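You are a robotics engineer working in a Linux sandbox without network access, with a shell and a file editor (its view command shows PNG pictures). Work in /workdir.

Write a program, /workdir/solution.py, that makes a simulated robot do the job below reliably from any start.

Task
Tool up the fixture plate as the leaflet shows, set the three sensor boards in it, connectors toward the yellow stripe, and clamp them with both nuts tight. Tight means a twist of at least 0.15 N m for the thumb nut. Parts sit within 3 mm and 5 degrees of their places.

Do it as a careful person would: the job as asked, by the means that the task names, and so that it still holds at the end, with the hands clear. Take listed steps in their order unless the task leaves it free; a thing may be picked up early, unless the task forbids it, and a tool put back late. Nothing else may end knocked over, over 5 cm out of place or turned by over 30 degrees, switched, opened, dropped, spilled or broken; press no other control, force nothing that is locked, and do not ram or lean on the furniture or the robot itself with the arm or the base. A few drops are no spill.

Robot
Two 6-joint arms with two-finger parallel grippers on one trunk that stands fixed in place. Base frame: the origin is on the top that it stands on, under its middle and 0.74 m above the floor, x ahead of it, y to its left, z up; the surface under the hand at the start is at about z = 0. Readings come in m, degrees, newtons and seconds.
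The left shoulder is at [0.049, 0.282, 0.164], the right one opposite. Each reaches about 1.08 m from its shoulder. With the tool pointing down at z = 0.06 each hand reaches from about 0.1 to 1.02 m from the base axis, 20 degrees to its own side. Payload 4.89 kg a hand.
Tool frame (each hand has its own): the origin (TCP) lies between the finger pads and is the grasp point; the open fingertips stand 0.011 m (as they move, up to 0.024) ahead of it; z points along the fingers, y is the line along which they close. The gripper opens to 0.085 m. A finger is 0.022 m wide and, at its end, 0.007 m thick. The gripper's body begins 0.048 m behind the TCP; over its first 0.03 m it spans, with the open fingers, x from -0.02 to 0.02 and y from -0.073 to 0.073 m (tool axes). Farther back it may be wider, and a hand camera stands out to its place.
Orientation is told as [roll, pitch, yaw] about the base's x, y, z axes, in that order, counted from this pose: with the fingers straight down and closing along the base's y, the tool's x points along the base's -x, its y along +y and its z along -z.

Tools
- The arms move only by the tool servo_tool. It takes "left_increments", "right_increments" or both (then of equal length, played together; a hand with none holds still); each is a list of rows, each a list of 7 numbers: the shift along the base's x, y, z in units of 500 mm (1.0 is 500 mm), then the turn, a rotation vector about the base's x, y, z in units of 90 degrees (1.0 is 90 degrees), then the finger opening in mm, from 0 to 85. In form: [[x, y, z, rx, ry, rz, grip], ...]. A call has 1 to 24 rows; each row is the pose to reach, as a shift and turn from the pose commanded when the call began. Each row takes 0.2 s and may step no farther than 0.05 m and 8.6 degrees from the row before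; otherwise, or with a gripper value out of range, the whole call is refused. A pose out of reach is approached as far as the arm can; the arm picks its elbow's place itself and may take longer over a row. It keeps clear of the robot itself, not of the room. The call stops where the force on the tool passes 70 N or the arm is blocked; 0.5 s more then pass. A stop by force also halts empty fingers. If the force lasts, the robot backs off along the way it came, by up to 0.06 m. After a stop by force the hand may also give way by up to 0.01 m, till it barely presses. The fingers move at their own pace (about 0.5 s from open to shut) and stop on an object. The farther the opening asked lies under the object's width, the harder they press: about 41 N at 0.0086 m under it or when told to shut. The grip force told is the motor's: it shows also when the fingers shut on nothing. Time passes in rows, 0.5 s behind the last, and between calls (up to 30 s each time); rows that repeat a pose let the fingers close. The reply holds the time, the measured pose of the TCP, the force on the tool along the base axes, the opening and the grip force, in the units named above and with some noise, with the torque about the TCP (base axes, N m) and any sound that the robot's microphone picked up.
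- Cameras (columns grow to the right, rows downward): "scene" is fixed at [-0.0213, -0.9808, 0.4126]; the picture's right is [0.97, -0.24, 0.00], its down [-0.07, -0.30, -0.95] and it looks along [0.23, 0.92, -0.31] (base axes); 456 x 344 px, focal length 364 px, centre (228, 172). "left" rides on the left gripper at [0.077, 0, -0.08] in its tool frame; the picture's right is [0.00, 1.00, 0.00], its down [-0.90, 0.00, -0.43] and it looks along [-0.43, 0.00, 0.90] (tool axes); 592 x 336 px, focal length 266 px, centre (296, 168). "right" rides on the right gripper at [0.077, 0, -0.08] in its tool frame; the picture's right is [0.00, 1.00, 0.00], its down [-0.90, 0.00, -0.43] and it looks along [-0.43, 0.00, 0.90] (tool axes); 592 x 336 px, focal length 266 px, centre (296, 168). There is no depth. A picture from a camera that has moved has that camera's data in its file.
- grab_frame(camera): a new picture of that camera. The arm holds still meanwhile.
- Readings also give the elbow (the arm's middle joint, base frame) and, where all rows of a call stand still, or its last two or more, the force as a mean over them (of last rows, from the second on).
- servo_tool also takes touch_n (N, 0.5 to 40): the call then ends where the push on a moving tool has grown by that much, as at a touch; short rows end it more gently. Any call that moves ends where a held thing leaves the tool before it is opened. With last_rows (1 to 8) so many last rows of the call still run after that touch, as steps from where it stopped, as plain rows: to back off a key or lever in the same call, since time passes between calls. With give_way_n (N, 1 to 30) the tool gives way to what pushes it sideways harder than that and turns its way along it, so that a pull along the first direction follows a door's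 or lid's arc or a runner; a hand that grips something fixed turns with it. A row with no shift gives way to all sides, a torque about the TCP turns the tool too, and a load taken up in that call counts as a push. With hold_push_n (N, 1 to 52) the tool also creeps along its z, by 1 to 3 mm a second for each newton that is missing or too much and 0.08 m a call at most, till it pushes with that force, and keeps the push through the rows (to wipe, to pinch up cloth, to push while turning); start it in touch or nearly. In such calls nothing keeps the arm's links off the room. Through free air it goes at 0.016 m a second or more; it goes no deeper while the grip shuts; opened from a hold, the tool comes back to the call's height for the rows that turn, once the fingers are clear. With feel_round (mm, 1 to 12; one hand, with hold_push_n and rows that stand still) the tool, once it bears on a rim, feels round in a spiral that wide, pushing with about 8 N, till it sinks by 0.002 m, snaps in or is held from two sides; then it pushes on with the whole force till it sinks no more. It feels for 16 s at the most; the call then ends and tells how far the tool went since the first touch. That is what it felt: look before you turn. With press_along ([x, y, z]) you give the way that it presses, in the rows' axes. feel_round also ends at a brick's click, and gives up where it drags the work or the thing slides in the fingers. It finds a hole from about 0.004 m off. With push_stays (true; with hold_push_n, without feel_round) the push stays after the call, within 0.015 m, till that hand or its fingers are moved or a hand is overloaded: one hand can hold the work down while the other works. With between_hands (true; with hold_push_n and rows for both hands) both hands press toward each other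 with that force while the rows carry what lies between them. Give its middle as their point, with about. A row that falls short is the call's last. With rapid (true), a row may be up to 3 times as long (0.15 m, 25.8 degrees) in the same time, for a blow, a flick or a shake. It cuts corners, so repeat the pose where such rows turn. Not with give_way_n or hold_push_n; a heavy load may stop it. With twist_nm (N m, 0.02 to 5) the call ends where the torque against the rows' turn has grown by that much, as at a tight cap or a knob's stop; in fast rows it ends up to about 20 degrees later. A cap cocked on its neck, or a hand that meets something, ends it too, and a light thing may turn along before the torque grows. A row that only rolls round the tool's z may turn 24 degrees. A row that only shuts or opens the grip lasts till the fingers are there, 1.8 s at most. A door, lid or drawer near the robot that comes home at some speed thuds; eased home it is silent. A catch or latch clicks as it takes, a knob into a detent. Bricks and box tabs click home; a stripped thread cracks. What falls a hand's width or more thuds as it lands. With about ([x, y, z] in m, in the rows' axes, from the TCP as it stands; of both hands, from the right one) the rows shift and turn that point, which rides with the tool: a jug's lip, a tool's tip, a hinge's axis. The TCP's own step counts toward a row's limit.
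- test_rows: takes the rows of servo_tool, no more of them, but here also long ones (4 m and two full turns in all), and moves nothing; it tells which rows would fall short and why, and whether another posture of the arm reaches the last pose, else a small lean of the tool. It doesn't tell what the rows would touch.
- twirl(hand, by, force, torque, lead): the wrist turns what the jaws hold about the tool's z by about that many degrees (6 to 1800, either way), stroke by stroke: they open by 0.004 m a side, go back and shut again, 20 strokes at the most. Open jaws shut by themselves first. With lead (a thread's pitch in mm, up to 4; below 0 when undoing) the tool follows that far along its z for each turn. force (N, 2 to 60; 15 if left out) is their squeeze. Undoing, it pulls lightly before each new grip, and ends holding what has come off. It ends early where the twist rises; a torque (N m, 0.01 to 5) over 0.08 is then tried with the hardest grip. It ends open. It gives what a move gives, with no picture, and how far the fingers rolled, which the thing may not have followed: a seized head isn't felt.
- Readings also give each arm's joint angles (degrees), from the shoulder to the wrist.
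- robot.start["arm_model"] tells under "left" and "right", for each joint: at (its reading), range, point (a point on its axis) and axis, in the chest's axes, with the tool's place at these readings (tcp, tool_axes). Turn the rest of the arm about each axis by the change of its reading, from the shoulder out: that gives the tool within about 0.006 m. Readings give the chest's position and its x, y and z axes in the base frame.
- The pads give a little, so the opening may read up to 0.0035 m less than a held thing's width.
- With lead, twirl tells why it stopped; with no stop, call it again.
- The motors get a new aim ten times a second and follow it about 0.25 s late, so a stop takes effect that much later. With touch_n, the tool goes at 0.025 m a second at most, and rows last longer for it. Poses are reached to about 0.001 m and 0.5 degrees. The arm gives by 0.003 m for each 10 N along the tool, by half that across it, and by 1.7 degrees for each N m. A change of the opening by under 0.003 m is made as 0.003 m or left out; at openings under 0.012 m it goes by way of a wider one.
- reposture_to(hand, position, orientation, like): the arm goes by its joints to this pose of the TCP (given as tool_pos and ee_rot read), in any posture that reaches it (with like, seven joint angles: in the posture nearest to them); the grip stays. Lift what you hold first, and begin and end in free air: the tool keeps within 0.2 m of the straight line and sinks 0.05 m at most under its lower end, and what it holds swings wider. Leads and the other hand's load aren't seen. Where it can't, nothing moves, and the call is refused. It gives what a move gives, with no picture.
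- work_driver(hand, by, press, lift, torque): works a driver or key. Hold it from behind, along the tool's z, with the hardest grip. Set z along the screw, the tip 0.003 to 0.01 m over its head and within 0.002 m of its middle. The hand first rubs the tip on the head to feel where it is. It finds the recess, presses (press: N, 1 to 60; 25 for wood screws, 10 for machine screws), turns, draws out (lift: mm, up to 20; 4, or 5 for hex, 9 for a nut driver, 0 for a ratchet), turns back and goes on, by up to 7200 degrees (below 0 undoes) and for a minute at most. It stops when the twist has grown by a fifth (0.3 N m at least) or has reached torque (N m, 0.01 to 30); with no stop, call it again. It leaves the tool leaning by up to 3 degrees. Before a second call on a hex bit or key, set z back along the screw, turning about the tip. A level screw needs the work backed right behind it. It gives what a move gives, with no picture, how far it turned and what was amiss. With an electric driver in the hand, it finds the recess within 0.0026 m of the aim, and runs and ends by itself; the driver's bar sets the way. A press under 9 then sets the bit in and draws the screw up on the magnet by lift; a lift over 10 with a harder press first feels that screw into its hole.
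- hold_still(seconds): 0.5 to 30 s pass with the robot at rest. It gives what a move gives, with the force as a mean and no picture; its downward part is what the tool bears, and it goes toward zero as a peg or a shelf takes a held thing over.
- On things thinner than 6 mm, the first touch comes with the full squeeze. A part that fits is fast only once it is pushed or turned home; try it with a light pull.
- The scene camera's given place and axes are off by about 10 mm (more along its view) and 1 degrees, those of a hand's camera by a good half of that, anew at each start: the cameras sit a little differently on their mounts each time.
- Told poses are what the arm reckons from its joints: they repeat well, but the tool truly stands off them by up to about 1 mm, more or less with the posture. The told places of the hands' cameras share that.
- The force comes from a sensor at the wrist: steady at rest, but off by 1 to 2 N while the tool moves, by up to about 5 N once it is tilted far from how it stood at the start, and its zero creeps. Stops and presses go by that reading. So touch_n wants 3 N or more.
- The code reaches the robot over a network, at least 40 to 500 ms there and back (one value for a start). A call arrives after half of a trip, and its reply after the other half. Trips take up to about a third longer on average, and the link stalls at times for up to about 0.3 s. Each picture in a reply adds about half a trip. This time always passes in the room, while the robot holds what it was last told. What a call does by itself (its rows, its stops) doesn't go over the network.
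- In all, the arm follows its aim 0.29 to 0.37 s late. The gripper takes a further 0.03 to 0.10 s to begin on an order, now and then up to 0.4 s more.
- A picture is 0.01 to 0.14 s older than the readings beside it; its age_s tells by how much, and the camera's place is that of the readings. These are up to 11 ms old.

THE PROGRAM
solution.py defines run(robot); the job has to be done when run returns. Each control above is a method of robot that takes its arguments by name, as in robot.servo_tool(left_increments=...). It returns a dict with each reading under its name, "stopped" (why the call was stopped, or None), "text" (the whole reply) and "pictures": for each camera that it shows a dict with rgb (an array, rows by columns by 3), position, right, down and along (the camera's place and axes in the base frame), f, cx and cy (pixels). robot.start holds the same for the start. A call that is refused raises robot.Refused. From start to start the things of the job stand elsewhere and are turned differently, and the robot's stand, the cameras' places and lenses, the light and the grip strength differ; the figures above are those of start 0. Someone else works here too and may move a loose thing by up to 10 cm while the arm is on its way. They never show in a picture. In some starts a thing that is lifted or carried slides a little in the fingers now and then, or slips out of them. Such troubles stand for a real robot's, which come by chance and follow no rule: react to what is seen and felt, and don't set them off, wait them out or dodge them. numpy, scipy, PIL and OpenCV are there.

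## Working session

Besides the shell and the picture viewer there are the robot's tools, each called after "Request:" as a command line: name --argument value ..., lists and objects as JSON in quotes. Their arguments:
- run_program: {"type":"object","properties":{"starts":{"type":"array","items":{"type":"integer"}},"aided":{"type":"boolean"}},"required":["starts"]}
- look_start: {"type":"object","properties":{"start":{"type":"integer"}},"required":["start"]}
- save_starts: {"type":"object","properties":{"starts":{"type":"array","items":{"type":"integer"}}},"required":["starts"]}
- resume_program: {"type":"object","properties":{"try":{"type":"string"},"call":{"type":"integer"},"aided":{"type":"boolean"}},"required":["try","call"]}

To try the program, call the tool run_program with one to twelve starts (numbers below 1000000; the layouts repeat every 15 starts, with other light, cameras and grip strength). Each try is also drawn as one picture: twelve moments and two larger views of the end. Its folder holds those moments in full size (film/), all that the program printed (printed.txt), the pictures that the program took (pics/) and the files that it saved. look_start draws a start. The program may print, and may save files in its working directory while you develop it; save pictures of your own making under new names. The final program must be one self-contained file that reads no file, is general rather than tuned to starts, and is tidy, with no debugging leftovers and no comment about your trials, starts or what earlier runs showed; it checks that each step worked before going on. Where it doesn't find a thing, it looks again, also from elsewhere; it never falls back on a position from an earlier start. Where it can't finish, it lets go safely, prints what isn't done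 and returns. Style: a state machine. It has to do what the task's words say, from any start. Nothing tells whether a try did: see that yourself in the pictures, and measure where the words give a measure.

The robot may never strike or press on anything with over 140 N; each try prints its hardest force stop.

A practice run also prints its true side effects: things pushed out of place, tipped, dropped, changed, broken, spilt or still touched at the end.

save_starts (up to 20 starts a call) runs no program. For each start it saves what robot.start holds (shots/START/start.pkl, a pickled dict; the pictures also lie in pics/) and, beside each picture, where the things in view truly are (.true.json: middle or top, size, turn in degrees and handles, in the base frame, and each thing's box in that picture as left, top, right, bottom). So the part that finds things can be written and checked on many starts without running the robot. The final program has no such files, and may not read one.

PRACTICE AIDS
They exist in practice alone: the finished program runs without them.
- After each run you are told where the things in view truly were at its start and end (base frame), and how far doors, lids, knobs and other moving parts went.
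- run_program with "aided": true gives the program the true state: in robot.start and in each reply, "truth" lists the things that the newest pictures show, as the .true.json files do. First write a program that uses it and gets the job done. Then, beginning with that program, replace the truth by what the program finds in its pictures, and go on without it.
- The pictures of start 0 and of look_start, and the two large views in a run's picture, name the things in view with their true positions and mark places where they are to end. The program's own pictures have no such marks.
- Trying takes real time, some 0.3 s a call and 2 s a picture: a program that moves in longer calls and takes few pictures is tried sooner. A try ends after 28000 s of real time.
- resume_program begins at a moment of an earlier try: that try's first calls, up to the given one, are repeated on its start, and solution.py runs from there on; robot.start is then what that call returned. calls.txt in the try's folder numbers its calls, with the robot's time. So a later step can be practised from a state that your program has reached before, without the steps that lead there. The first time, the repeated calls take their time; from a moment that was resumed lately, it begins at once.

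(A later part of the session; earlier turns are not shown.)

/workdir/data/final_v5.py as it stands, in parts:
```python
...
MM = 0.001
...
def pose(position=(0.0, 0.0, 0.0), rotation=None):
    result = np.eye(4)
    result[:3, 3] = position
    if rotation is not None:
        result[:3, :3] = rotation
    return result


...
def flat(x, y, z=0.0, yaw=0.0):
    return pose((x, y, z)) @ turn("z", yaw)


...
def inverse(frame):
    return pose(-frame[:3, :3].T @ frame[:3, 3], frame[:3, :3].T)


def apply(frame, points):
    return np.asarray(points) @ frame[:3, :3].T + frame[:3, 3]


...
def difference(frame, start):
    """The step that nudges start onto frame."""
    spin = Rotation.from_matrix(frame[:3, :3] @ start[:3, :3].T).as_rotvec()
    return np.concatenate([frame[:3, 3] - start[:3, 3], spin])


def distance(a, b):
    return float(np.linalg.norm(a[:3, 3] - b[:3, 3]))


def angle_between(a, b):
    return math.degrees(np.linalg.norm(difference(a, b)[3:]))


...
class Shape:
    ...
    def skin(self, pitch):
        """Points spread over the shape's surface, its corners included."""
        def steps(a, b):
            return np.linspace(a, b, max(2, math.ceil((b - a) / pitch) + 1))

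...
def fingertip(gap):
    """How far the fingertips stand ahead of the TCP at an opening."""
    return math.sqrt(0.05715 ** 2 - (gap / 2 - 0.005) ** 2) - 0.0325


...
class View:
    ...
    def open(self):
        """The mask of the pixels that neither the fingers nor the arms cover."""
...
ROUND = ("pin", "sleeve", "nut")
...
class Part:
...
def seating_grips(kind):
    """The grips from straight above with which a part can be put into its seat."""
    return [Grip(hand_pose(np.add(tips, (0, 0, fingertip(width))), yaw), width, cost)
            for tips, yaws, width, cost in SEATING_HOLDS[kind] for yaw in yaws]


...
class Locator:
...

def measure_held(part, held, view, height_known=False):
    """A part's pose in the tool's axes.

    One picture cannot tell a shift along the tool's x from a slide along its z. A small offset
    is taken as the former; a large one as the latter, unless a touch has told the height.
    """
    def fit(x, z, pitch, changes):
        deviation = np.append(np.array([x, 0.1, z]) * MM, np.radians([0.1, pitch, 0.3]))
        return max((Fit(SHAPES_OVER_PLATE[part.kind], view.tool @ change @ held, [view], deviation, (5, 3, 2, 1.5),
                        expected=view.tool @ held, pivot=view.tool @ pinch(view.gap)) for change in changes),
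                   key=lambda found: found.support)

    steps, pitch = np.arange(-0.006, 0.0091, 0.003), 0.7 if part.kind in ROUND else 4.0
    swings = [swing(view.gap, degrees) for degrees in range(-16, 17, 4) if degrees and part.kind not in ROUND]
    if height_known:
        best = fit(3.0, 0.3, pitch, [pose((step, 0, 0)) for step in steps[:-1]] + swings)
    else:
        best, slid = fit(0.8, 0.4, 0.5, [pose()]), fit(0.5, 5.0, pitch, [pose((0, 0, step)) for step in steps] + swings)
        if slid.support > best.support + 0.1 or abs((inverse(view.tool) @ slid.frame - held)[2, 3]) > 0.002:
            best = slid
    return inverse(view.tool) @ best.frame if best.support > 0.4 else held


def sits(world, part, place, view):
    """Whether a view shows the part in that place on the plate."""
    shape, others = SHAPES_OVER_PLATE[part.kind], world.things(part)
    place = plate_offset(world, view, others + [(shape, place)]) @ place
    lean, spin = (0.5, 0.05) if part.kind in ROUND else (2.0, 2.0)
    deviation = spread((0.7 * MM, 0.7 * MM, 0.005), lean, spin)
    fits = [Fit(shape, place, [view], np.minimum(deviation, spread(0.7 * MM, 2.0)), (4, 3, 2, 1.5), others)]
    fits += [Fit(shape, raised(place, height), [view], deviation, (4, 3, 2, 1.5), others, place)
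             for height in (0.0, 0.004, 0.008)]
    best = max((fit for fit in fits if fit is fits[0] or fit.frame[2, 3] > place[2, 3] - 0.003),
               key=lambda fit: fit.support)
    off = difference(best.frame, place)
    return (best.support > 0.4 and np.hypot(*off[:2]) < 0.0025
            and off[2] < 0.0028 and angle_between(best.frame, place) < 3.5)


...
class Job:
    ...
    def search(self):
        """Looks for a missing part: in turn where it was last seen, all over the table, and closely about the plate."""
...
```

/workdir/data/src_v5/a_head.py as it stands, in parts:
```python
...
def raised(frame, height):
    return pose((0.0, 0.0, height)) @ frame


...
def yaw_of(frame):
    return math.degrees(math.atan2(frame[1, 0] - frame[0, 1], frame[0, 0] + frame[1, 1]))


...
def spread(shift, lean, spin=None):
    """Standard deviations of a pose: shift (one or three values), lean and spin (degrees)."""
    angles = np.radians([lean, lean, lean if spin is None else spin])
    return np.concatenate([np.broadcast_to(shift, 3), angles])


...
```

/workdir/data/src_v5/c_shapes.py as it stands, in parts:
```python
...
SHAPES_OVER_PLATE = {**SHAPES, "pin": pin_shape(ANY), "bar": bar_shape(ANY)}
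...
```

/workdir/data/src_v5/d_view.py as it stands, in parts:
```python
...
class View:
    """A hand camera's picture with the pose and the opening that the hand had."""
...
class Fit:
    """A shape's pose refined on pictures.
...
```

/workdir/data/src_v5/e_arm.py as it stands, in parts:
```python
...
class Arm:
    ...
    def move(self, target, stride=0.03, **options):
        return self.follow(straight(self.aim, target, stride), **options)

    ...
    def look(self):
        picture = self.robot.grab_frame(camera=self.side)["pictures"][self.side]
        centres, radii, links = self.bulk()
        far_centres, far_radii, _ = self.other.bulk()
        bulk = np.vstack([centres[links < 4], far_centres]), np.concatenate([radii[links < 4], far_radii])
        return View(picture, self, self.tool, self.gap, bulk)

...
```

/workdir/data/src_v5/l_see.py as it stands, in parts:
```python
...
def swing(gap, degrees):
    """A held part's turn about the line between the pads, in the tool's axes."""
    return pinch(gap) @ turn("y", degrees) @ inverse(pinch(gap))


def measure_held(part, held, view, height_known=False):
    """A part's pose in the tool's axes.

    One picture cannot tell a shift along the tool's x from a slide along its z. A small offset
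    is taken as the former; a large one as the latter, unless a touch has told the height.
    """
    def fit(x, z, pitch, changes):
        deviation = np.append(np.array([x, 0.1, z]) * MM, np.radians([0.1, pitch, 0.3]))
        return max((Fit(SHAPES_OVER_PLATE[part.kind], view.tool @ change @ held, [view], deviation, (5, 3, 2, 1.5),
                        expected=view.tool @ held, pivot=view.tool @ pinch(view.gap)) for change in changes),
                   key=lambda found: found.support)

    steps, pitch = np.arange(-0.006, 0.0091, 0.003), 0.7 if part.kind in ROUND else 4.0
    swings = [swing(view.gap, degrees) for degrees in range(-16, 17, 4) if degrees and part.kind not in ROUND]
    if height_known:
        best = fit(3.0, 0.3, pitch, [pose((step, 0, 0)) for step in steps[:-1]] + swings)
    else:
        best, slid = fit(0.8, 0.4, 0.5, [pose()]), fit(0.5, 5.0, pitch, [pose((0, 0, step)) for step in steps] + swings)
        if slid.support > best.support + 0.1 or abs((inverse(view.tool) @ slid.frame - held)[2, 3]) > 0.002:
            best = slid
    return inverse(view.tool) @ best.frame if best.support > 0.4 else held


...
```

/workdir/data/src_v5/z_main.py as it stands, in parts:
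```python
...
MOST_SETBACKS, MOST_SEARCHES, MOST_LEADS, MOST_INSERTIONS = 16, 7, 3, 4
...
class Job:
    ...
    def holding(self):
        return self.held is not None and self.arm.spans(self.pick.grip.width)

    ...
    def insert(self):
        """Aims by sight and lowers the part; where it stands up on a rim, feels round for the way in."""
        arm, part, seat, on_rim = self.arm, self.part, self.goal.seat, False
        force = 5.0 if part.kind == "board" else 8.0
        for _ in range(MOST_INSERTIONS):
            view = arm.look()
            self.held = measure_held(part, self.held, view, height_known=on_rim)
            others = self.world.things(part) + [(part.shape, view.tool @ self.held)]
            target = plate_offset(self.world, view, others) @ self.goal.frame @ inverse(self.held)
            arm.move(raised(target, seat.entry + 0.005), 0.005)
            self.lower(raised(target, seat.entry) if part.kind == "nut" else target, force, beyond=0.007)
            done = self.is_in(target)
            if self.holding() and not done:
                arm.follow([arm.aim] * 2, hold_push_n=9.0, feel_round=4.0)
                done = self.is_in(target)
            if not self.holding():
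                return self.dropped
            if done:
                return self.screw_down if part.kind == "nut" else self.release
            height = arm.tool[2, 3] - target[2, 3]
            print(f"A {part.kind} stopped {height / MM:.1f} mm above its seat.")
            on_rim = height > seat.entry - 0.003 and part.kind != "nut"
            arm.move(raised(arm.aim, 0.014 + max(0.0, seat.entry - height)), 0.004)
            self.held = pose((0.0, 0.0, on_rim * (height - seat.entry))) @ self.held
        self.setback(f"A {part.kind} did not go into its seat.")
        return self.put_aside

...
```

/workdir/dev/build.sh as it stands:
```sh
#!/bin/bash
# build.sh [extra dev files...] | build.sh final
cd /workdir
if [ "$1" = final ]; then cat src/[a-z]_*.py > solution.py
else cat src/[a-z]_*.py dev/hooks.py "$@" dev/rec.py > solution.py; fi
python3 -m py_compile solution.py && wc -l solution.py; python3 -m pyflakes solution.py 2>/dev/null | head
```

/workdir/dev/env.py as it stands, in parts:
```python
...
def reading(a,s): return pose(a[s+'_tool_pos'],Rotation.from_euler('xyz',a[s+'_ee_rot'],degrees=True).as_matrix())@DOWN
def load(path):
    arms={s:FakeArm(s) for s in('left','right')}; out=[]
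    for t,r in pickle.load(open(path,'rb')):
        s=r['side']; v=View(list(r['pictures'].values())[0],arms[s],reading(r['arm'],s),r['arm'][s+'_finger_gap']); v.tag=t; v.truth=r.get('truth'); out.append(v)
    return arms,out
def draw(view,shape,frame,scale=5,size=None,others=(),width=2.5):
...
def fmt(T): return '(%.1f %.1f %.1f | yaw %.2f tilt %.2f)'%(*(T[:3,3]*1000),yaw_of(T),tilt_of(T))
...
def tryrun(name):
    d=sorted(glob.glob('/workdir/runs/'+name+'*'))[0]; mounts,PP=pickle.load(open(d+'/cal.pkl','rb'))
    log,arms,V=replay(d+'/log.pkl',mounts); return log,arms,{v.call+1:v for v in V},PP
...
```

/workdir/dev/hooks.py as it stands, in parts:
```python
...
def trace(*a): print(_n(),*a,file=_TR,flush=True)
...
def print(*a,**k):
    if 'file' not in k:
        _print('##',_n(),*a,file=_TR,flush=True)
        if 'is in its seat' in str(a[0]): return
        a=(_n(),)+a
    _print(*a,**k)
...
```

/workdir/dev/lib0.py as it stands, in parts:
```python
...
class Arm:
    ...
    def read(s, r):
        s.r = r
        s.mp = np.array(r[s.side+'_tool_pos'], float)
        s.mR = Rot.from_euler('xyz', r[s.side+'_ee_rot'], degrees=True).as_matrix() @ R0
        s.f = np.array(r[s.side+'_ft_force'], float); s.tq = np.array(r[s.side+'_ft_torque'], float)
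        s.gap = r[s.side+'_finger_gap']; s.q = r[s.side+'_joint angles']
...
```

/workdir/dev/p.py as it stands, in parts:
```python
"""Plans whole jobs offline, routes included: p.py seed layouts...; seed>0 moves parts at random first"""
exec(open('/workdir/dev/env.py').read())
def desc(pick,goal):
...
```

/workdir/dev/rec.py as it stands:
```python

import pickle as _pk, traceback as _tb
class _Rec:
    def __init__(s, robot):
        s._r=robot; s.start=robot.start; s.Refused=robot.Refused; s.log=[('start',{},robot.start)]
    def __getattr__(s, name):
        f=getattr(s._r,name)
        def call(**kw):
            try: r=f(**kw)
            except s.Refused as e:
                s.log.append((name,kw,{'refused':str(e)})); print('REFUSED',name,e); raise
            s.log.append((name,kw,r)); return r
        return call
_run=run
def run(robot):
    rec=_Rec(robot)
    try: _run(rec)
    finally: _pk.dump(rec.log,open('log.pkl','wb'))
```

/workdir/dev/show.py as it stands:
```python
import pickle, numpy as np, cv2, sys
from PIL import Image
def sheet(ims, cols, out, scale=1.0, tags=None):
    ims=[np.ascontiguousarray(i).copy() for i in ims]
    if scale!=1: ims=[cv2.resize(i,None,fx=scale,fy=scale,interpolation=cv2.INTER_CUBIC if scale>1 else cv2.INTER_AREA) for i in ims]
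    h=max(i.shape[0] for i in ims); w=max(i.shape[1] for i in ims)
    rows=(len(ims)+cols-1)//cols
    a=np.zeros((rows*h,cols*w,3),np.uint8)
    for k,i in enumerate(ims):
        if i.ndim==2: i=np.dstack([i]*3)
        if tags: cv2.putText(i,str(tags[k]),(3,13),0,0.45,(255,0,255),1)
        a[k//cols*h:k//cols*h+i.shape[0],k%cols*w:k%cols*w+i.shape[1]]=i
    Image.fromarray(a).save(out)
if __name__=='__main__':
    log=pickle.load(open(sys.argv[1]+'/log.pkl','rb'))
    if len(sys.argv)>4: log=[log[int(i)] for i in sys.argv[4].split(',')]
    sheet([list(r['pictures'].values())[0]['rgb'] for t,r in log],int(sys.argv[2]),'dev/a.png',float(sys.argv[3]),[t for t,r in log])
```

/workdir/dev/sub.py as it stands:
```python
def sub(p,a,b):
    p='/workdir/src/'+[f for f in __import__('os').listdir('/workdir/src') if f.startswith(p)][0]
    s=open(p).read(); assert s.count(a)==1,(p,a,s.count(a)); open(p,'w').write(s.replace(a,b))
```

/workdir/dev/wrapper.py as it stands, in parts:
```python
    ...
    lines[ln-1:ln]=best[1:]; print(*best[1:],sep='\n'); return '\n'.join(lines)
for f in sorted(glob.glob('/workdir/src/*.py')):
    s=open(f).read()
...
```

```bash
cd /workdir && cat > dev/held_test.py <<'E'
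"""old against new measure_held on the first look of every logged insertion"""
exec(open('/workdir/dev/env.py').read())
import re
new=measure_held
src=open('/workdir/data/final_v5.py').read(); a=src.index('def measure_held'); exec(src[a:src.index('def sits(')].replace('def measure_held','def old'))
for d in sorted(glob.glob('/workdir/runs/04[0-48]_*/trace.txt'))[int(sys.argv[1])::2]:
    name=d.split('/')[-2]
    try: log,arms,V,PP=tryrun(name)
    except Exception as e: print(name,e); continue
    n_all=0; first=False
    for l in open(d):
        m=re.match(r'(\d+) choose\s+(?:[\d.]+s )?(\w+) .* w(\d+) .*SEAT \(([-\d.]+) ([-\d.]+) ([-\d.]+)\|y([-\d.]+)',l)
        if m: kind,w,goal=m[2],int(m[3]),flat(*[float(m[k])/1000 for k in (4,5,6)],float(m[7])); first=True
        m=re.match(r'(\d+)\s+measure_held',l)
        if m and first:
            first=False; v=V[int(m[1])]
            gs=[g for g in seating_grips(kind) if abs(g.width*1000-w)<1.1]
            g=min(gs,key=lambda g:np.linalg.norm(((goal@g.tool)[:2,3]-v.tool[:2,3]))*1000+(0 if kind in ROUND else angle_between(goal@g.tool,v.tool)))
            held=inverse(g.tool); p=Part(kind,goal); o,n=old(p,held,v),new(p,held,v); n_all+=1
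            if distance(o,n)>0.0001 or distance(o,held)>0.003: print(name,m[1],kind,'old',(difference(o,held)*[1000,1000,1000,57,57,57]).round(1),'new',(difference(n,held)*[1000,1000,1000,57,57,57]).round(1),flush=True)
    print(name,n_all,'cases',flush=True)
E
python3 - <<'E'
exec(open('/workdir/dev/sub.py').read())
sub('k',"""    steps, pitch = np.arange(-0.006, 0.0091, 0.003), 0.7 if part.kind in ROUND else 4.0
""","""    bite = fingertip(view.gap) - apply(held, part.shape.skin(0.008))[:, 2].min()
    slides, pitch = np.arange(-0.006, max(bite, 0.0091), 0.003), 0.7 if part.kind in ROUND else 4.0
""")
sub('k',"""[pose((step, 0, 0)) for step in steps[:-1]] + swings)""","""[pose((shift * MM, 0, 0)) for shift in range(-6, 7, 3)] + swings)""")
sub('k',"""        best, slid = fit(0.8, 0.4, 0.5, [pose()]), fit(0.5, 5.0, pitch, [pose((0, 0, step)) for step in steps] + swings)
""","""        best, slid = fit(0.8, 0.4, 0.5, [pose()]), fit(0.5, 5.0, pitch, [pose((0, 0, z)) for z in slides] + swings)
""")
E
diff -r data/src_v5 src; (OMP_NUM_THREADS=1 timeout 560 python3 dev/held_test.py 0 > /tmp/h0.txt 2>&1 & OMP_NUM_THREADS=1 timeout 560 python3 dev/held_test.py 1 > /tmp/h1.txt 2>&1; wait); cat /tmp/h0.txt /tmp/h1.txt | grep -v cases; cat /tmp/h?.txt | grep cases | awk '{s+=$2} END {print s, NR}'
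```

```text
042_start5 [Errno 2] No such file or directory: '/workdir/runs/042_start5/cal.pkl'
043_start49 147 block old [-0.5 -0.2  4.1 -0.  -1.1  0. ] new [-0.5 -0.2  4.1 -0.  -1.1  0. ]
043_start51 653 bar old [-1.   0.   7.2  0.  -5.8 -0.1] new [-1.   0.   7.2  0.  -5.8 -0.1]
044_start56 398 board old [-0.9 -0.   3.6 -0.  -4.8 -0. ] new [-0.9 -0.   3.6 -0.  -4.8 -0. ]
048_start710404 306 board old [-1.6  0.   3.1 -0.  -5.3  0.1] new [-1.6  0.   3.1 -0.  -5.3  0.1]
048_start710404 455 bar old [-0.3  0.1  5.2  0.  -2.   0. ] new [-0.3  0.1  5.2  0.  -2.   0. ]
221 13Traceback (most recent call last):
  File "<stdin>", line 2, in <module>
  File "<string>", line 3, in sub
AssertionError: ('/workdir/src/k_locate.py', '    steps, pitch = np.arange(-0.006, 0.0091, 0.003), 0.7 if part.kind in ROUND else 4.0\n', 0)
```

```bash
cd /workdir && ls src && grep -l "def measure_held" src/* && cat dev/sub.py && python3 - <<'E'
import glob
exec(open('/workdir/dev/sub.py').read())
f=[p for p in glob.glob('/workdir/src/*.py') if 'def measure_held' in open(p).read()][0].split('/')[-1][0]
sub(f,"""    steps, pitch = np.arange(-0.006, 0.0091, 0.003), 0.7 if part.kind in ROUND else 4.0
""","""    bite = fingertip(view.gap) - apply(held, part.shape.skin(0.008))[:, 2].min()
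    slides, pitch = np.arange(-0.006, max(bite, 0.0091), 0.003), 0.7 if part.kind in ROUND else 4.0
""")
sub(f,"""[pose((step, 0, 0)) for step in steps[:-1]] + swings)""","""[pose((shift * MM, 0, 0)) for shift in range(-6, 7, 3)] + swings)""")
sub(f,"""        best, slid = fit(0.8, 0.4, 0.5, [pose()]), fit(0.5, 5.0, pitch, [pose((0, 0, step)) for step in steps] + swings)
""","""        best, slid = fit(0.8, 0.4, 0.5, [pose()]), fit(0.5, 5.0, pitch, [pose((0, 0, z)) for z in slides] + swings)
""")
E
diff -r data/src_v5 src || (OMP_NUM_THREADS=1 timeout 560 python3 dev/held_test.py 0 > /tmp/h0.txt 2>&1 & OMP_NUM_THREADS=1 timeout 560 python3 dev/held_test.py 1 > /tmp/h1.txt 2>&1; wait); cat /tmp/h0.txt /tmp/h1.txt | grep -v cases; cat /tmp/h?.txt | grep cases | awk '{s+=$2} END {print s, NR}'
```

```text
a_head.py
b_kin.py
c_shapes.py
d_view.py
e_arm.py
f_terrain.py
g_route.py
h_find.py
i_world.py
j_plan.py
k_locate.py
l_see.py
z_main.py
src/l_see.py
def sub(p,a,b):
    p='/workdir/src/'+[f for f in __import__('os').listdir('/workdir/src') if f.startswith(p)][0]
    s=open(p).read(); assert s.count(a)==1,(p,a,s.count(a)); open(p,'w').write(s.replace(a,b))
diff -r data/src_v5/l_see.py src/l_see.py
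67c67,68
<     steps, pitch = np.arange(-0.006, 0.0091, 0.003), 0.7 if part.kind in ROUND else 4.0
---
>     bite = fingertip(view.gap) - apply(held, part.shape.skin(0.008))[:, 2].min()
>     slides, pitch = np.arange(-0.006, max(bite, 0.0091), 0.003), 0.7 if part.kind in ROUND else 4.0
70c71
<         best = fit(3.0, 0.3, pitch, [pose((step, 0, 0)) for step in steps[:-1]] + swings)
---
>         best = fit(3.0, 0.3, pitch, [pose((shift * MM, 0, 0)) for shift in range(-6, 7, 3)] + swings)
72c73
<         best, slid = fit(0.8, 0.4, 0.5, [pose()]), fit(0.5, 5.0, pitch, [pose((0, 0, step)) for step in steps] + swings)
---
>         best, slid = fit(0.8, 0.4, 0.5, [pose()]), fit(0.5, 5.0, pitch, [pose((0, 0, z)) for z in slides] + swings)
042_start5 [Errno 2] No such file or directory: '/workdir/runs/042_start5/cal.pkl'
043_start49 147 block old [-0.5 -0.2  4.1 -0.  -1.1  0. ] new [-0.5 -0.2  4.1 -0.  -1.1  0. ]
043_start51 653 bar old [-1.   0.   7.2  0.  -5.8 -0.1] new [-1.   0.   7.2  0.  -5.8 -0.1]
044_start56 398 board old [-0.9 -0.   3.6 -0.  -4.8 -0. ] new [-0.9 -0.   3.6 -0.  -4.8 -0. ]
048_start710404 194 block old [0. 0. 0. 0. 0. 0.] new [-0.6 -0.1 15.8 -0.  -0.3 -0. ]
048_start710404 306 board old [-1.6  0.   3.1 -0.  -5.3  0.1] new [-1.6  0.   3.1 -0.  -5.3  0.1]
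048_start710404 455 bar old [-0.3  0.1  5.2  0.  -2.   0. ] new [-0.3  0.1  5.2  0.  -2.   0. ]
221 13
```

```bash
cd /workdir && cat > /tmp/b.py <<'E'
exec(open('/workdir/dev/env.py').read())
log,arms,V,PP=tryrun('048_start710404')
a=arms['right']; st=log[0][2]; pic=st['pictures']['right']
def cam(p): return pose(p['position'],Rotation.from_matrix(np.column_stack([p[k] for k in('right','down','along')])).as_matrix())
told=inverse(reading(st,'right'))@cam(pic)
d='/workdir/runs/047_start710404/pics/'; ims=[]
g=seating_grips('board')
for n in (447,451,477,481):
    j=json.load(open(d+'%d_right.json'%n)); j['rgb']=cv2.imread(d+'%d_right.png'%n)[...,::-1].copy()
    tool=cam(j)@inverse(told); v=View(j,a,tool,0.032)
    held=min((inverse(q.tool) for q in g),key=lambda h:abs(yaw_of(tool@h)))
    p=Part('board',tool@held); r=measure_held(p,held,v)
    f=Fit(SHAPES_OVER_PLATE['board'],tool@r,[v],spread(0.1*MM,0.1),(2,1.5))
    print(n,fmt(tool),fmt(tool@r),(difference(r,held)*[1000,1000,1000,57,57,57]).round(1),'sup %.2f n %d'%(f.support,f.count))
    ims.append(cv2.resize(draw(v,p.shape,tool@r,3,(200,170)),(600,510)))
cv2.imwrite('/workdir/pics/m.png',np.vstack([np.hstack(ims[:2]),np.hstack(ims[2:])])[...,::-1])
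E
python3 /tmp/b.py
```

```text
447 (324.1 -137.0 107.3 | yaw 149.61 tilt 179.92) (305.0 -137.0 80.5 | yaw -0.03 tilt 0.55) [-0.   0.  -0.8  0.  -0.5 -0.1] sup 0.87 n 75
451 (323.9 -137.2 87.3 | yaw -75.23 tilt 179.56) (305.0 -137.0 60.4 | yaw -0.06 tilt 0.40) [ 0.   0.  -0.8  0.  -0.4 -0.1] sup 0.87 n 74
477 (323.9 -219.1 107.2 | yaw 96.66 tilt 179.81) (304.4 -219.1 82.1 | yaw -0.23 tilt 3.07) [-0.5  0.  -2.5  0.  -3.2 -0.1] sup 0.42 n 35
481 (322.6 -219.2 86.4 | yaw -168.90 tilt 176.66) (303.3 -219.2 62.6 | yaw 0.29 tilt 8.49) [ -1.6   0.1  -4.9  -0.  -11.7  -0.1] sup 0.44 n 38
```

View /workdir/pics/m.png

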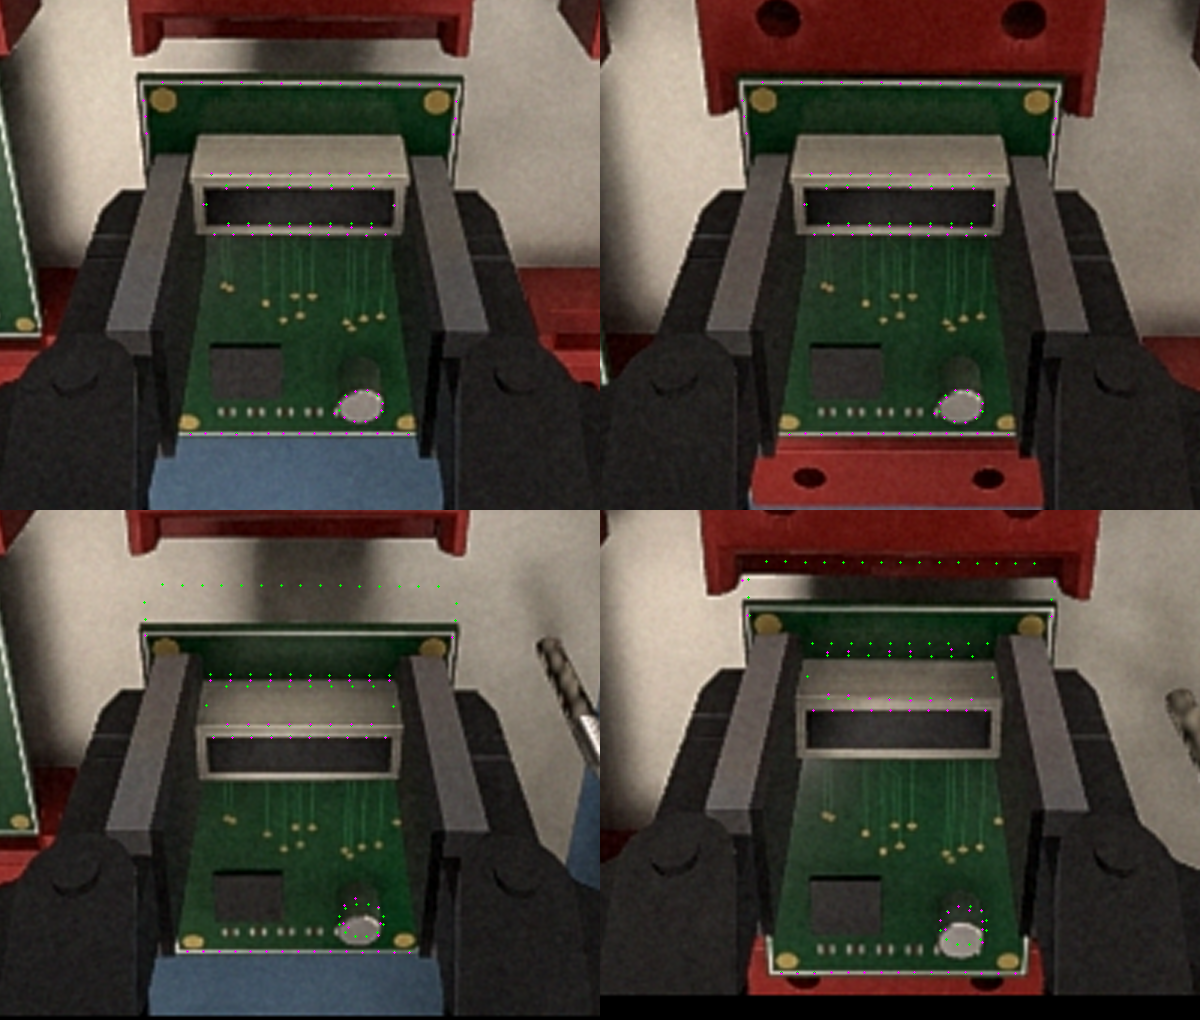

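```bash
cd /workdir && python3 - <<'E'
exec(open('/workdir/dev/sub.py').read())
s=open('/workdir/src/l_see.py').read(); a=s.index('    bite = fingertip(view.gap)'); b=s.index('    return inverse(view.tool) @ best.frame if best.support > 0.4')
sub('l',s[a:b],'''    bite = fingertip(view.gap) - apply(held, part.shape.skin(0.008))[:, 2].min()
    slides = [pose((0, 0, z)) for z in np.arange(-0.006, max(bite, 0.0091), 0.003)]
    shifts = [pose((x, 0, 0)) for x in np.arange(-0.009, 0.0091, 0.003)]
    swings = [swing(view.gap, degrees) for degrees in range(-16, 17, 4) if degrees and part.kind not in ROUND]
    pitch = 0.7 if part.kind in ROUND else 4.0
    best = shifted = fit(3.0, 0.3, pitch, shifts + swings)
    if not height_known:
        best, slid = fit(0.8, 0.4, 0.5, [pose()]), fit(0.5, 5.0, pitch, slides + swings)
        if slid.support > best.support + 0.1 or abs((inverse(view.tool) @ slid.frame - held)[2, 3]) > 0.002:
            best = slid
        if shifted.support > best.support + 0.15:
            best = shifted
''')
sub('l','''    One picture cannot tell a shift along the tool's x from a slide along its z. A small offset
    is taken as the former; a large one as the latter, unless a touch has told the height.
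''','''    One picture can hardly tell a shift along the tool's x from a slide along its z. A small offset is taken
    as the former; a large one as the latter, unless a touch has told the height or a shift fits far better.
''')
sub('z','''        for _ in range(MOST_INSERTIONS):
            view = arm.look()
''','''        for _ in range(MOST_INSERTIONS):
            if not self.holding():
                return self.dropped
            view = arm.look()
''')
sub('z','''            arm.move(raised(target, seat.entry + 0.005), 0.005)
''','''            arm.move(raised(target, seat.entry + 0.005), 0.004, touch_n=force)
''')
E
sed -n "$(grep -n 'def measure_held' src/l_see.py | cut -d: -f1),+27p" src/l_see.py; python3 /tmp/b.py; (OMP_NUM_THREADS=1 timeout 560 python3 dev/held_test.py 0 > /tmp/h0.txt 2>&1 & OMP_NUM_THREADS=1 timeout 560 python3 dev/held_test.py 1 > /tmp/h1.txt 2>&1; wait); cat /tmp/h0.txt /tmp/h1.txt | grep -v cases; cat /tmp/h?.txt | grep cases | awk '{s+=$2} END {print s, NR}'; grep -n "def straight" -A10 src/*.py
```

```text
def measure_held(part, held, view, height_known=False):
    """A part's pose in the tool's axes.

    One picture can hardly tell a shift along the tool's x from a slide along its z. A small offset is taken
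    as the former; a large one as the latter, unless a touch has told the height or a shift fits far better.
    """
    def fit(x, z, pitch, changes):
        deviation = np.append(np.array([x, 0.1, z]) * MM, np.radians([0.1, pitch, 0.3]))
        return max((Fit(SHAPES_OVER_PLATE[part.kind], view.tool @ change @ held, [view], deviation, (5, 3, 2, 1.5),
                        expected=view.tool @ held, pivot=view.tool @ pinch(view.gap)) for change in changes),
                   key=lambda found: found.support)

    bite = fingertip(view.gap) - apply(held, part.shape.skin(0.008))[:, 2].min()
    slides = [pose((0, 0, z)) for z in np.arange(-0.006, max(bite, 0.0091), 0.003)]
    shifts = [pose((x, 0, 0)) for x in np.arange(-0.009, 0.0091, 0.003)]
    swings = [swing(view.gap, degrees) for degrees in range(-16, 17, 4) if degrees and part.kind not in ROUND]
    pitch = 0.7 if part.kind in ROUND else 4.0
    best = shifted = fit(3.0, 0.3, pitch, shifts + swings)
    if not height_known:
        best, slid = fit(0.8, 0.4, 0.5, [pose()]), fit(0.5, 5.0, pitch, slides + swings)
        if slid.support > best.support + 0.1 or abs((inverse(view.tool) @ slid.frame - held)[2, 3]) > 0.002:
            best = slid
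        if shifted.support > best.support + 0.15:
            best = shifted
    return inverse(view.tool) @ best.frame if best.support > 0.4 else held


def sits(world, part, place, view):
447 (324.1 -137.0 107.3 | yaw 149.61 tilt 179.92) (305.0 -137.0 80.5 | yaw -0.03 tilt 0.55) [-0.   0.  -0.8  0.  -0.5 -0.1] sup 0.87 n 75
451 (323.9 -137.2 87.3 | yaw -75.23 tilt 179.56) (305.0 -137.0 60.4 | yaw -0.06 tilt 0.40) [ 0.   0.  -0.8  0.  -0.4 -0.1] sup 0.87 n 74
477 (323.9 -219.1 107.2 | yaw 96.66 tilt 179.81) (296.0 -219.1 79.2 | yaw -0.14 tilt 1.91) [-8.9  0.   0.3  0.   1.8 -0.1] sup 0.85 n 67
481 (322.6 -219.2 86.4 | yaw -168.90 tilt 176.66) (303.3 -219.2 62.6 | yaw 0.29 tilt 8.49) [ -1.6   0.1  -4.9  -0.  -11.7  -0.1] sup 0.44 n 38
042_start5 [Errno 2] No such file or directory: '/workdir/runs/042_start5/cal.pkl'
043_start49 147 block old [-0.5 -0.2  4.1 -0.  -1.1  0. ] new [-0.5 -0.2  4.1 -0.  -1.1  0. ]
043_start51 653 bar old [-1.   0.   7.2  0.  -5.8 -0.1] new [-1.   0.   7.2  0.  -5.8 -0.1]
044_start56 398 board old [-0.9 -0.   3.6 -0.  -4.8 -0. ] new [-0.9 -0.   3.6 -0.  -4.8 -0. ]
048_start710404 194 block old [0. 0. 0. 0. 0. 0.] new [-0.6 -0.1 15.8 -0.  -0.3 -0. ]
048_start710404 306 board old [-1.6  0.   3.1 -0.  -5.3  0.1] new [-1.6  0.   3.1 -0.  -5.3  0.1]
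048_start710404 455 bar old [-0.3  0.1  5.2  0.  -2.   0. ] new [-0.3  0.1  5.2  0.  -2.   0. ]
221 13
src/e_arm.py:7:def straight(start, target, stride, twist=7.5):
src/e_arm.py-8-    """Poses from start (left out) to target, at most stride and twist apart."""
src/e_arm.py-9-    step = difference(target, start)
src/e_arm.py-10-    count = max(1, math.ceil(np.linalg.norm(step[:3]) / stride), math.ceil(angle_between(target, start) / twist))
src/e_arm.py-11-    return [nudged(start, step * (k + 1) / count) for k in range(count)]
src/e_arm.py-12-
src/e_arm.py-13-
src/e_arm.py-14-class Arm:
src/e_arm.py-15-    """One arm: its latest readings, the pose that it was last told to hold (its aim), and its load.
src/e_arm.py-16-
src/e_arm.py-17-    The load is the points, in the tool's axes, that a held part may take up.
```

```bash
cd /workdir && python3 - <<'E'
exec(open('/workdir/dev/sub.py').read())
sub('l','np.arange(-0.009, 0.0091, 0.003)]','np.arange(-0.012, 0.0121, 0.003)]')
E
python3 /tmp/b.py
dev/build.sh; python3 dev/lint.py | tail -2
```

```text
447 (324.1 -137.0 107.3 | yaw 149.61 tilt 179.92) (305.0 -137.0 80.5 | yaw -0.03 tilt 0.55) [-0.   0.  -0.8  0.  -0.5 -0.1] sup 0.87 n 75
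451 (323.9 -137.2 87.3 | yaw -75.23 tilt 179.56) (305.0 -137.0 60.4 | yaw -0.06 tilt 0.40) [ 0.   0.  -0.8  0.  -0.4 -0.1] sup 0.87 n 74
477 (323.9 -219.1 107.2 | yaw 96.66 tilt 179.81) (296.0 -219.1 79.2 | yaw -0.14 tilt 1.91) [-8.9  0.   0.3  0.   1.8 -0.1] sup 0.85 n 67
481 (322.6 -219.2 86.4 | yaw -168.90 tilt 176.66) (295.9 -219.2 58.3 | yaw 0.33 tilt 1.35) [-9.3  0.1 -1.1  0.  -2.  -0.1] sup 0.59 n 48
2706 solution.py
unknown attrs {'_replace', 'cost', '__dict__', 'width'}
long lines Counter() 2605
```

Request:
run_program --starts '[1201,20462,93333,150004,481115,777776]'

```text
start 1201: the program ran to its end; ended at 1860 s after 642 calls; force stops 0; side effects: none; picture: runs/050_start1201/film.png
truly, at the start (base frame, m): support pin middle [0.579, -0.353, 0.012], turned -86.0 degrees; stop block middle [0.432, -0.17, 0.011], turned 107.0 degrees; stop block middle [0.356, 0.186, 0.011], turned -53.0 degrees; support pin middle [0.232, -0.575, 0.012], turned 166.0 degrees; stop block middle [0.375, 0.393, 0.011], turned 65.0 degrees; stop block middle [0.481, -0.023, 0.011], turned 141.0 degrees; sensor board middle [0.467, 0.338, 0.006], turned -114.0 degrees; support pin middle [0.399, -0.345, 0.012], turned 19.0 degrees; stop block middle [0.449, 0.257, 0.011], turned 174.0 degrees; stop block middle [0.37, 0.269, 0.011], turned -113.0 degrees; sensor board middle [0.212, 0.094, 0.024], turned -117.0 degrees; hold-down bar middle [0.448, -0.398, 0.008], turned -180.0 degrees; spacer sleeve middle [0.162, -0.611, 0.01], turned -138.0 degrees; spacer sleeve middle [0.198, -0.37, 0.01], turned -110.0 degrees; thumb nut middle [0.164, -0.215, 0.01], turned 15.0 degrees; thumb nut middle [0.43, -0.537, 0.01], turned -112.0 degrees
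truly, at the end (base frame, m): stop block middle [0.352, -0.222, 0.053], turned 90.0 degrees; stop block middle [0.258, -0.058, 0.053], turned -90.0 degrees; sensor board middle [0.306, -0.222, 0.062], turned -90.0 degrees; stop block middle [0.258, -0.222, 0.053], turned -90.0 degrees; stop block middle [0.352, -0.14, 0.053], turned 90.0 degrees; sensor board middle [0.305, -0.14, 0.062], turned -90.0 degrees; stop block middle [0.352, -0.058, 0.053], turned 90.0 degrees; stop block middle [0.258, -0.14, 0.053], turned -90.0 degrees; sensor board middle [0.305, -0.058, 0.062], turned -90.0 degrees; hold-down bar middle [0.305, -0.14, 0.066], turned -90.0 degrees; spacer sleeve middle [0.305, -0.277, 0.052], turned -95.0 degrees; thumb nut middle [0.305, -0.003, 0.083], turned 13.0 degrees; thumb nut middle [0.305, -0.277, 0.083], turned -98.0 degrees
103 pin (578.6 -353.8 0.0|y-0.0 t0.0) right w14 o24 lean14 c30+8 -> ASIDE (430.0 40.0 0.0|y90.0 t0.0)
111 A pin does not show under the hand.
149 examine pin(486.0 -364.0 7.1|y-173.7 t90.0)
149 pin (486.0 -364.0 7.1|y-173.7 t90.0) right w14 o22 lean0 c25+8 -> ASIDE (434.2 40.0 7.0|y-120.0 t90.0)
159 A pin is set down to be taken again.
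179 examine pin(431.9 40.8 7.0|y-120.8 t90.0)
179 pin (231.6 -575.3 0.0|y0.0 t0.0) right w14 o24 lean30 c31+9 -> ASIDE (160.0 -100.0 0.0|y-150.0 t0.0)
189 A pin is set down to be taken again.
204 examine pin(159.0 -100.2 -0.0|y151.2 t0.0)
218 pin (431.9 40.8 7.0|y-120.8 t90.0) left w14 o24 lean44 c65+3 -> ASIDE (480.0 190.0 0.0|y-135.0 t0.0)
234 A pin is set down to be taken again.
255 examine pin(480.3 189.9 0.0|y97.2 t0.0)
456 sleeve (161.4 -611.3 0.0|y0.0 t0.0) right w18 o27 lean30 c40+10 -> ASIDE (160.0 -100.0 -0.5|y90.0 t0.0)
472 A sleeve is set down to be taken again.
487 examine sleeve(160.1 -100.6 -0.4|y-154.3 t0.0)
643 The job is done.

start 20462: the program ran to its end; ended at 1923 s after 680 calls; force stops 0; side effects: none; picture: runs/050_start20462/film.png
truly, at the start (base frame, m): support pin middle [0.145, -0.269, 0.012], turned -54.0 degrees; stop block middle [0.302, 0.049, 0.011], turned -19.0 degrees; stop block middle [0.416, 0.04, 0.011], turned -72.0 degrees; sensor board middle [0.335, 0.354, 0.006], turned 125.0 degrees; stop block middle [0.271, 0.151, 0.011], turned 147.0 degrees; stop block middle [0.399, 0.225, 0.011], turned 168.0 degrees; stop block middle [0.457, 0.349, 0.011], turned 99.0 degrees; stop block middle [0.484, 0.255, 0.011], turned 172.0 degrees; sensor board middle [0.453, 0.112, 0.006], turned -93.0 degrees; hold-down bar middle [0.455, -0.162, 0.008], turned -79.0 degrees; spacer sleeve middle [0.153, -0.376, 0.01], turned 24.0 degrees; spacer sleeve middle [0.176, -0.23, 0.01], turned -71.0 degrees; thumb nut middle [0.332, -0.538, 0.01], turned 162.0 degrees; thumb nut middle [0.319, -0.413, 0.01], turned -82.0 degrees; leaflet middle [0.631, -0.134, 0.133], turned -92.0 degrees; black antistatic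 tote middle [0.61, 0.29, 0.028], turned -90.0 degrees
truly, at the end (base frame, m): stop block middle [0.258, -0.14, 0.053], turned -90.0 degrees; stop block middle [0.258, -0.222, 0.053], turned -90.0 degrees; sensor board middle [0.305, -0.058, 0.062], turned -90.0 degrees; stop block middle [0.352, -0.14, 0.053], turned 90.0 degrees; stop block middle [0.352, -0.058, 0.053], turned 90.0 degrees; sensor board middle [0.304, -0.14, 0.062], turned -90.0 degrees; stop block middle [0.258, -0.058, 0.053], turned -90.0 degrees; stop block middle [0.352, -0.222, 0.053], turned 90.0 degrees; sensor board middle [0.305, -0.222, 0.062], turned -90.0 degrees; hold-down bar middle [0.305, -0.141, 0.066], turned -90.0 degrees; spacer sleeve middle [0.305, -0.277, 0.052], turned -41.0 degrees; thumb nut middle [0.305, -0.003, 0.083], turned -136.0 degrees; thumb nut middle [0.305, -0.277, 0.083], turned -119.0 degrees
237 A board slipped out of the fingers.
273 examine board(440.3 14.9 -0.2|y-6.3 t0.0)
305 A board slipped out of the fingers.
336 examine board(370.6 203.5 -0.2|y-84.8 t0.0)
347 A board slipped out of the fingers.
378 examine board(369.4 207.8 -0.3|y-85.4 t0.0)
396 board (105.2 278.2 -0.6|y48.3 t1.1) right w11 o20 lean14 c37+4 -> ASIDE (290.0 180.0 0.0|y30.0 t0.0)
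404 A board is set down to be taken again.
423 examine board(290.8 180.0 -0.2|y30.1 t0.0)
462 sleeve (152.7 -377.3 -0.0|y0.0 t0.0) left w18 o24 lean30 c105+8 -> ASIDE (150.0 -100.0 -0.5|y-90.0 t0.0)
474 A sleeve is set down to be taken again.
494 examine sleeve(150.3 -99.2 -0.5|y-54.1 t0.0)
681 The job is done.

start 93333: the program ran to its end; ended at 1843 s after 661 calls; force stops 0; side effects: none; picture: runs/050_start93333/film.png
truly, at the start (base frame, m): support pin middle [0.315, -0.449, 0.012], turned -123.0 degrees; stop block middle [0.405, 0.122, 0.011], turned -24.0 degrees; sensor board middle [0.295, 0.113, 0.006], turned -3.0 degrees; support pin middle [0.363, -0.503, 0.012], turned 1.0 degrees; stop block middle [0.362, 0.257, 0.011], turned -83.0 degrees; support pin middle [0.274, -0.32, 0.012], turned 27.0 degrees; stop block middle [0.283, 0.41, 0.011], turned -8.0 degrees; stop block middle [0.452, 0.391, 0.011], turned 98.0 degrees; sensor board middle [0.402, 0.07, 0.006], turned 75.0 degrees; hold-down bar middle [0.388, -0.153, 0.008], turned -101.0 degrees; spacer sleeve middle [0.445, -0.34, 0.01], turned -65.0 degrees; thumb nut middle [0.204, -0.307, 0.01], turned -171.0 degrees; thumb nut middle [0.233, -0.594, 0.01], turned -49.0 degrees; black antistatic tote middle [0.56, 0.34, 0.028], turned -90.0 degrees; leaflet middle [0.579, -0.03, 0.133], turned -91.0 degrees; price list book middle [0.56, -0.51, 0.008], turned -84.0 degrees
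truly, at the end (base frame, m): stop block middle [0.208, -0.09, 0.053], turned -90.0 degrees; stop block middle [0.208, -0.172, 0.053], turned -90.0 degrees; sensor board middle [0.255, -0.008, 0.062], turned -90.0 degrees; stop block middle [0.302, -0.172, 0.053], turned 90.0 degrees; stop block middle [0.208, -0.008, 0.053], turned -90.0 degrees; sensor board middle [0.255, -0.171, 0.062], turned -90.0 degrees; stop block middle [0.302, -0.008, 0.053], turned 90.0 degrees; stop block middle [0.302, -0.09, 0.053], turned 90.0 degrees; sensor board middle [0.254, -0.091, 0.062], turned -90.0 degrees; hold-down bar middle [0.255, -0.09, 0.066], turned 90.0 degrees; thumb nut middle [0.255, -0.227, 0.083], turned 170.0 degrees; thumb nut middle [0.255, 0.047, 0.083], turned 108.0 degrees
179 A block slipped out of the fingers.
226 examine block(298.7 417.1 -0.2|y66.0 t0.0)
280 The right hand did not get to a block.
280 block (452.0 390.4 0.3|y-172.0 t0.0) right w60 o69 lean14 c14+3 -> ASIDE (360.0 280.0 0.0|y-165.0 t0.0)
292 A block is set down to be taken again.
314 examine block(360.1 279.7 -0.3|y-165.8 t0.0)
338 The right hand did not get to a block.
338 block (199.1 415.1 0.0|y-21.5 t0.0) right w60 o69 lean30 c26+4 -> ASIDE (360.0 280.0 0.0|y-30.0 t0.0)
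347 A block is set down to be taken again.
371 examine block(359.8 280.2 -0.3|y-30.0 t0.0)
547 nut (233.2 -593.7 0.0|y0.0 t0.0) right w25 o35 lean30 c36+6 -> ASIDE (380.0 -310.0 0.0|y-150.0 t0.0)
561 A nut is set down to be taken again.
581 examine nut(380.7 -310.3 -0.1|y107.9 t0.0)
662 The job is done.

start 150004: the program ran to its end; ended at 1444 s after 521 calls; force stops 0; side effects: none; picture: runs/050_start150004/film.png
truly, at the start (base frame, m): support pin middle [0.259, -0.39, 0.012], turned -173.0 degrees; stop block middle [0.389, 0.212, 0.011], turned 162.0 degrees; sensor board middle [0.243, 0.262, 0.02], turned -104.0 degrees; stop block middle [0.195, 0.219, 0.011], turned 117.0 degrees; stop block middle [0.167, 0.077, 0.011], turned -140.0 degrees; sensor board middle [0.183, 0.135, 0.009], turned -108.0 degrees; stop block middle [0.416, 0.332, 0.011], turned -9.0 degrees; stop block middle [0.16, 0.301, 0.011], turned 63.0 degrees; sensor board middle [0.487, 0.082, 0.006], turned -18.0 degrees; hold-down bar middle [0.252, -0.331, 0.008], turned 2.0 degrees; spacer sleeve middle [0.376, -0.413, 0.01], turned -31.0 degrees; spacer sleeve middle [0.318, -0.421, 0.01], turned 91.0 degrees; thumb nut middle [0.432, -0.283, 0.01], turned -176.0 degrees; thumb nut middle [0.444, -0.418, 0.01], turned 133.0 degrees; price list book middle [0.61, -0.56, 0.008], turned -84.0 degrees; black antistatic tote middle [0.61, 0.29, 0.028], turned -90.0 degrees
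truly, at the end (base frame, m): stop block middle [0.352, -0.222, 0.053], turned 90.0 degrees; sensor board middle [0.306, -0.222, 0.062], turned -90.0 degrees; stop block middle [0.352, -0.14, 0.053], turned 90.0 degrees; stop block middle [0.258, -0.058, 0.053], turned -90.0 degrees; sensor board middle [0.306, -0.14, 0.062], turned -90.0 degrees; stop block middle [0.258, -0.14, 0.053], turned -90.0 degrees; stop block middle [0.258, -0.222, 0.053], turned -90.0 degrees; sensor board middle [0.304, -0.058, 0.062], turned -90.0 degrees; hold-down bar middle [0.305, -0.141, 0.066], turned 90.0 degrees; spacer sleeve middle [0.305, -0.277, 0.052], turned 91.0 degrees; thumb nut middle [0.305, -0.277, 0.083], turned 139.0 degrees; thumb nut middle [0.305, -0.003, 0.083], turned 164.0 degrees
210 A block slipped out of the fingers.
245 examine block(104.4 -123.7 -0.2|y-153.6 t0.0)
522 The job is done.

start 481115: the program ran to its end; ended at 1574 s after 584 calls; force stops 0; side effects: none; picture: runs/050_start481115/film.png
truly, at the start (base frame, m): support pin middle [0.495, -0.463, 0.012], turned -11.0 degrees; stop block middle [0.4, 0.385, 0.011], turned -137.0 degrees; stop block middle [0.456, 0.164, 0.011], turned 1.0 degrees; support pin middle [0.449, -0.442, 0.012], turned 38.0 degrees; stop block middle [0.447, -0.055, 0.011], turned -103.0 degrees; stop block middle [0.353, 0.194, 0.011], turned 158.0 degrees; sensor board middle [0.435, 0.062, 0.006], turned 48.0 degrees; support pin middle [0.351, -0.595, 0.012], turned 141.0 degrees; stop block middle [0.489, 0.275, 0.011], turned -29.0 degrees; stop block middle [0.383, 0.271, 0.011], turned 83.0 degrees; hold-down bar middle [0.349, -0.361, 0.008], turned -12.0 degrees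; spacer sleeve middle [0.169, -0.34, 0.01], turned 132.0 degrees; spacer sleeve middle [0.215, -0.627, 0.01], turned -91.0 degrees; thumb nut middle [0.353, -0.519, 0.01], turned 142.0 degrees; thumb nut middle [0.274, -0.676, 0.01], turned -30.0 degrees; price list book middle [0.61, -0.56, 0.008], turned -84.0 degrees
truly, at the end (base frame, m): stop block middle [0.258, -0.222, 0.053], turned -90.0 degrees; sensor board middle [0.305, -0.14, 0.062], turned -90.0 degrees; stop block middle [0.258, -0.14, 0.053], turned -90.0 degrees; stop block middle [0.352, -0.14, 0.053], turned 90.0 degrees; stop block middle [0.352, -0.222, 0.053], turned 90.0 degrees; stop block middle [0.352, -0.058, 0.053], turned 90.0 degrees; sensor board middle [0.305, -0.222, 0.062], turned -90.0 degrees; hold-down bar middle [0.305, -0.141, 0.066], turned 90.0 degrees; spacer sleeve middle [0.305, -0.277, 0.052], turned 148.0 degrees; thumb nut middle [0.305, -0.277, 0.083], turned 9.0 degrees
127 A pin was not gripped.
145 examine dead end
182 examine pin(430.1 -540.5 7.1|y34.1 t90.0)
182 pin (430.1 -540.5 7.1|y34.1 t90.0) right w14 o24 lean44 c88+14 -> ASIDE (160.0 -100.0 0.0|y90.0 t0.0)
194 A pin is set down to be taken again.
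210 examine pin(159.9 -100.4 -0.0|y61.8 t0.0)
410 sleeve (215.1 -626.8 -0.0|y0.0 t0.0) right w18 o27 lean14 c28+11 -> ASIDE (160.0 -100.0 -0.5|y-90.0 t0.0)
426 A sleeve is set down to be taken again.
444 examine sleeve(160.1 -100.5 -0.4|y-99.4 t0.0)
585 The job is done.

start 777776: the program ran to its end; ended at 1633 s after 680 calls; force stops 0; side effects: none; picture: runs/050_start777776/film.png
truly, at the start (base frame, m): support pin middle [0.471, -0.417, 0.012], turned 2.0 degrees; stop block middle [0.491, -0.041, 0.011], turned 98.0 degrees; stop block middle [0.1, 0.183, 0.011], turned 67.0 degrees; sensor board middle [0.428, 0.007, 0.009], turned -134.0 degrees; support pin middle [0.375, -0.517, 0.012], turned 117.0 degrees; stop block middle [0.485, 0.164, 0.011], turned -47.0 degrees; stop block middle [0.402, 0.2, 0.011], turned -179.0 degrees; sensor board middle [0.456, 0.345, 0.006], turned -139.0 degrees; support pin middle [0.183, -0.271, 0.012], turned -10.0 degrees; sensor board middle [0.388, 0.134, 0.006], turned -66.0 degrees; hold-down bar middle [0.298, -0.365, 0.008], turned -3.0 degrees; spacer sleeve middle [0.429, -0.292, 0.01], turned -176.0 degrees; spacer sleeve middle [0.499, -0.528, 0.01], turned -98.0 degrees; thumb nut middle [0.534, -0.415, 0.01], turned 117.0 degrees; thumb nut middle [0.141, -0.585, 0.01], turned -131.0 degrees; leaflet middle [0.634, -0.14, 0.133], turned -92.0 degrees
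truly, at the end (base frame, m): stop block middle [0.352, -0.222, 0.053], turned 90.0 degrees; stop block middle [0.352, -0.14, 0.053], turned 90.0 degrees; sensor board middle [0.305, -0.058, 0.062], turned -90.0 degrees; stop block middle [0.258, -0.058, 0.053], turned -90.0 degrees; stop block middle [0.352, -0.058, 0.053], turned 90.0 degrees; sensor board middle [0.304, -0.222, 0.062], turned -90.0 degrees; stop block middle [0.258, -0.222, 0.053], turned -90.0 degrees; stop block middle [0.258, -0.14, 0.053], turned -90.0 degrees; sensor board middle [0.304, -0.14, 0.062], turned -90.0 degrees; hold-down bar middle [0.305, -0.141, 0.066], turned 90.0 degrees; thumb nut middle [0.305, -0.277, 0.083], turned 103.0 degrees
90 A pin does not show under the hand.
122 examine pin(143.2 -196.6 7.0|y118.1 t90.0)
156 pin (143.2 -196.6 7.0|y118.1 t90.0) left w14 o22 lean44 c94+7 -> ASIDE (150.0 -100.0 0.0|y-135.0 t0.0)
173 A pin is set down to be taken again.
192 examine pin(150.4 -100.7 -0.0|y-89.9 t0.0)
492 nut (140.9 -585.0 0.0|y0.0 t0.0) right w25 o35 lean30 c33+9 -> ASIDE (150.0 -100.0 0.0|y-90.0 t0.0)
503 A nut is set down to be taken again.
519 examine nut(150.5 -100.8 -0.1|y-155.4 t0.0)
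681 The job is done.
```

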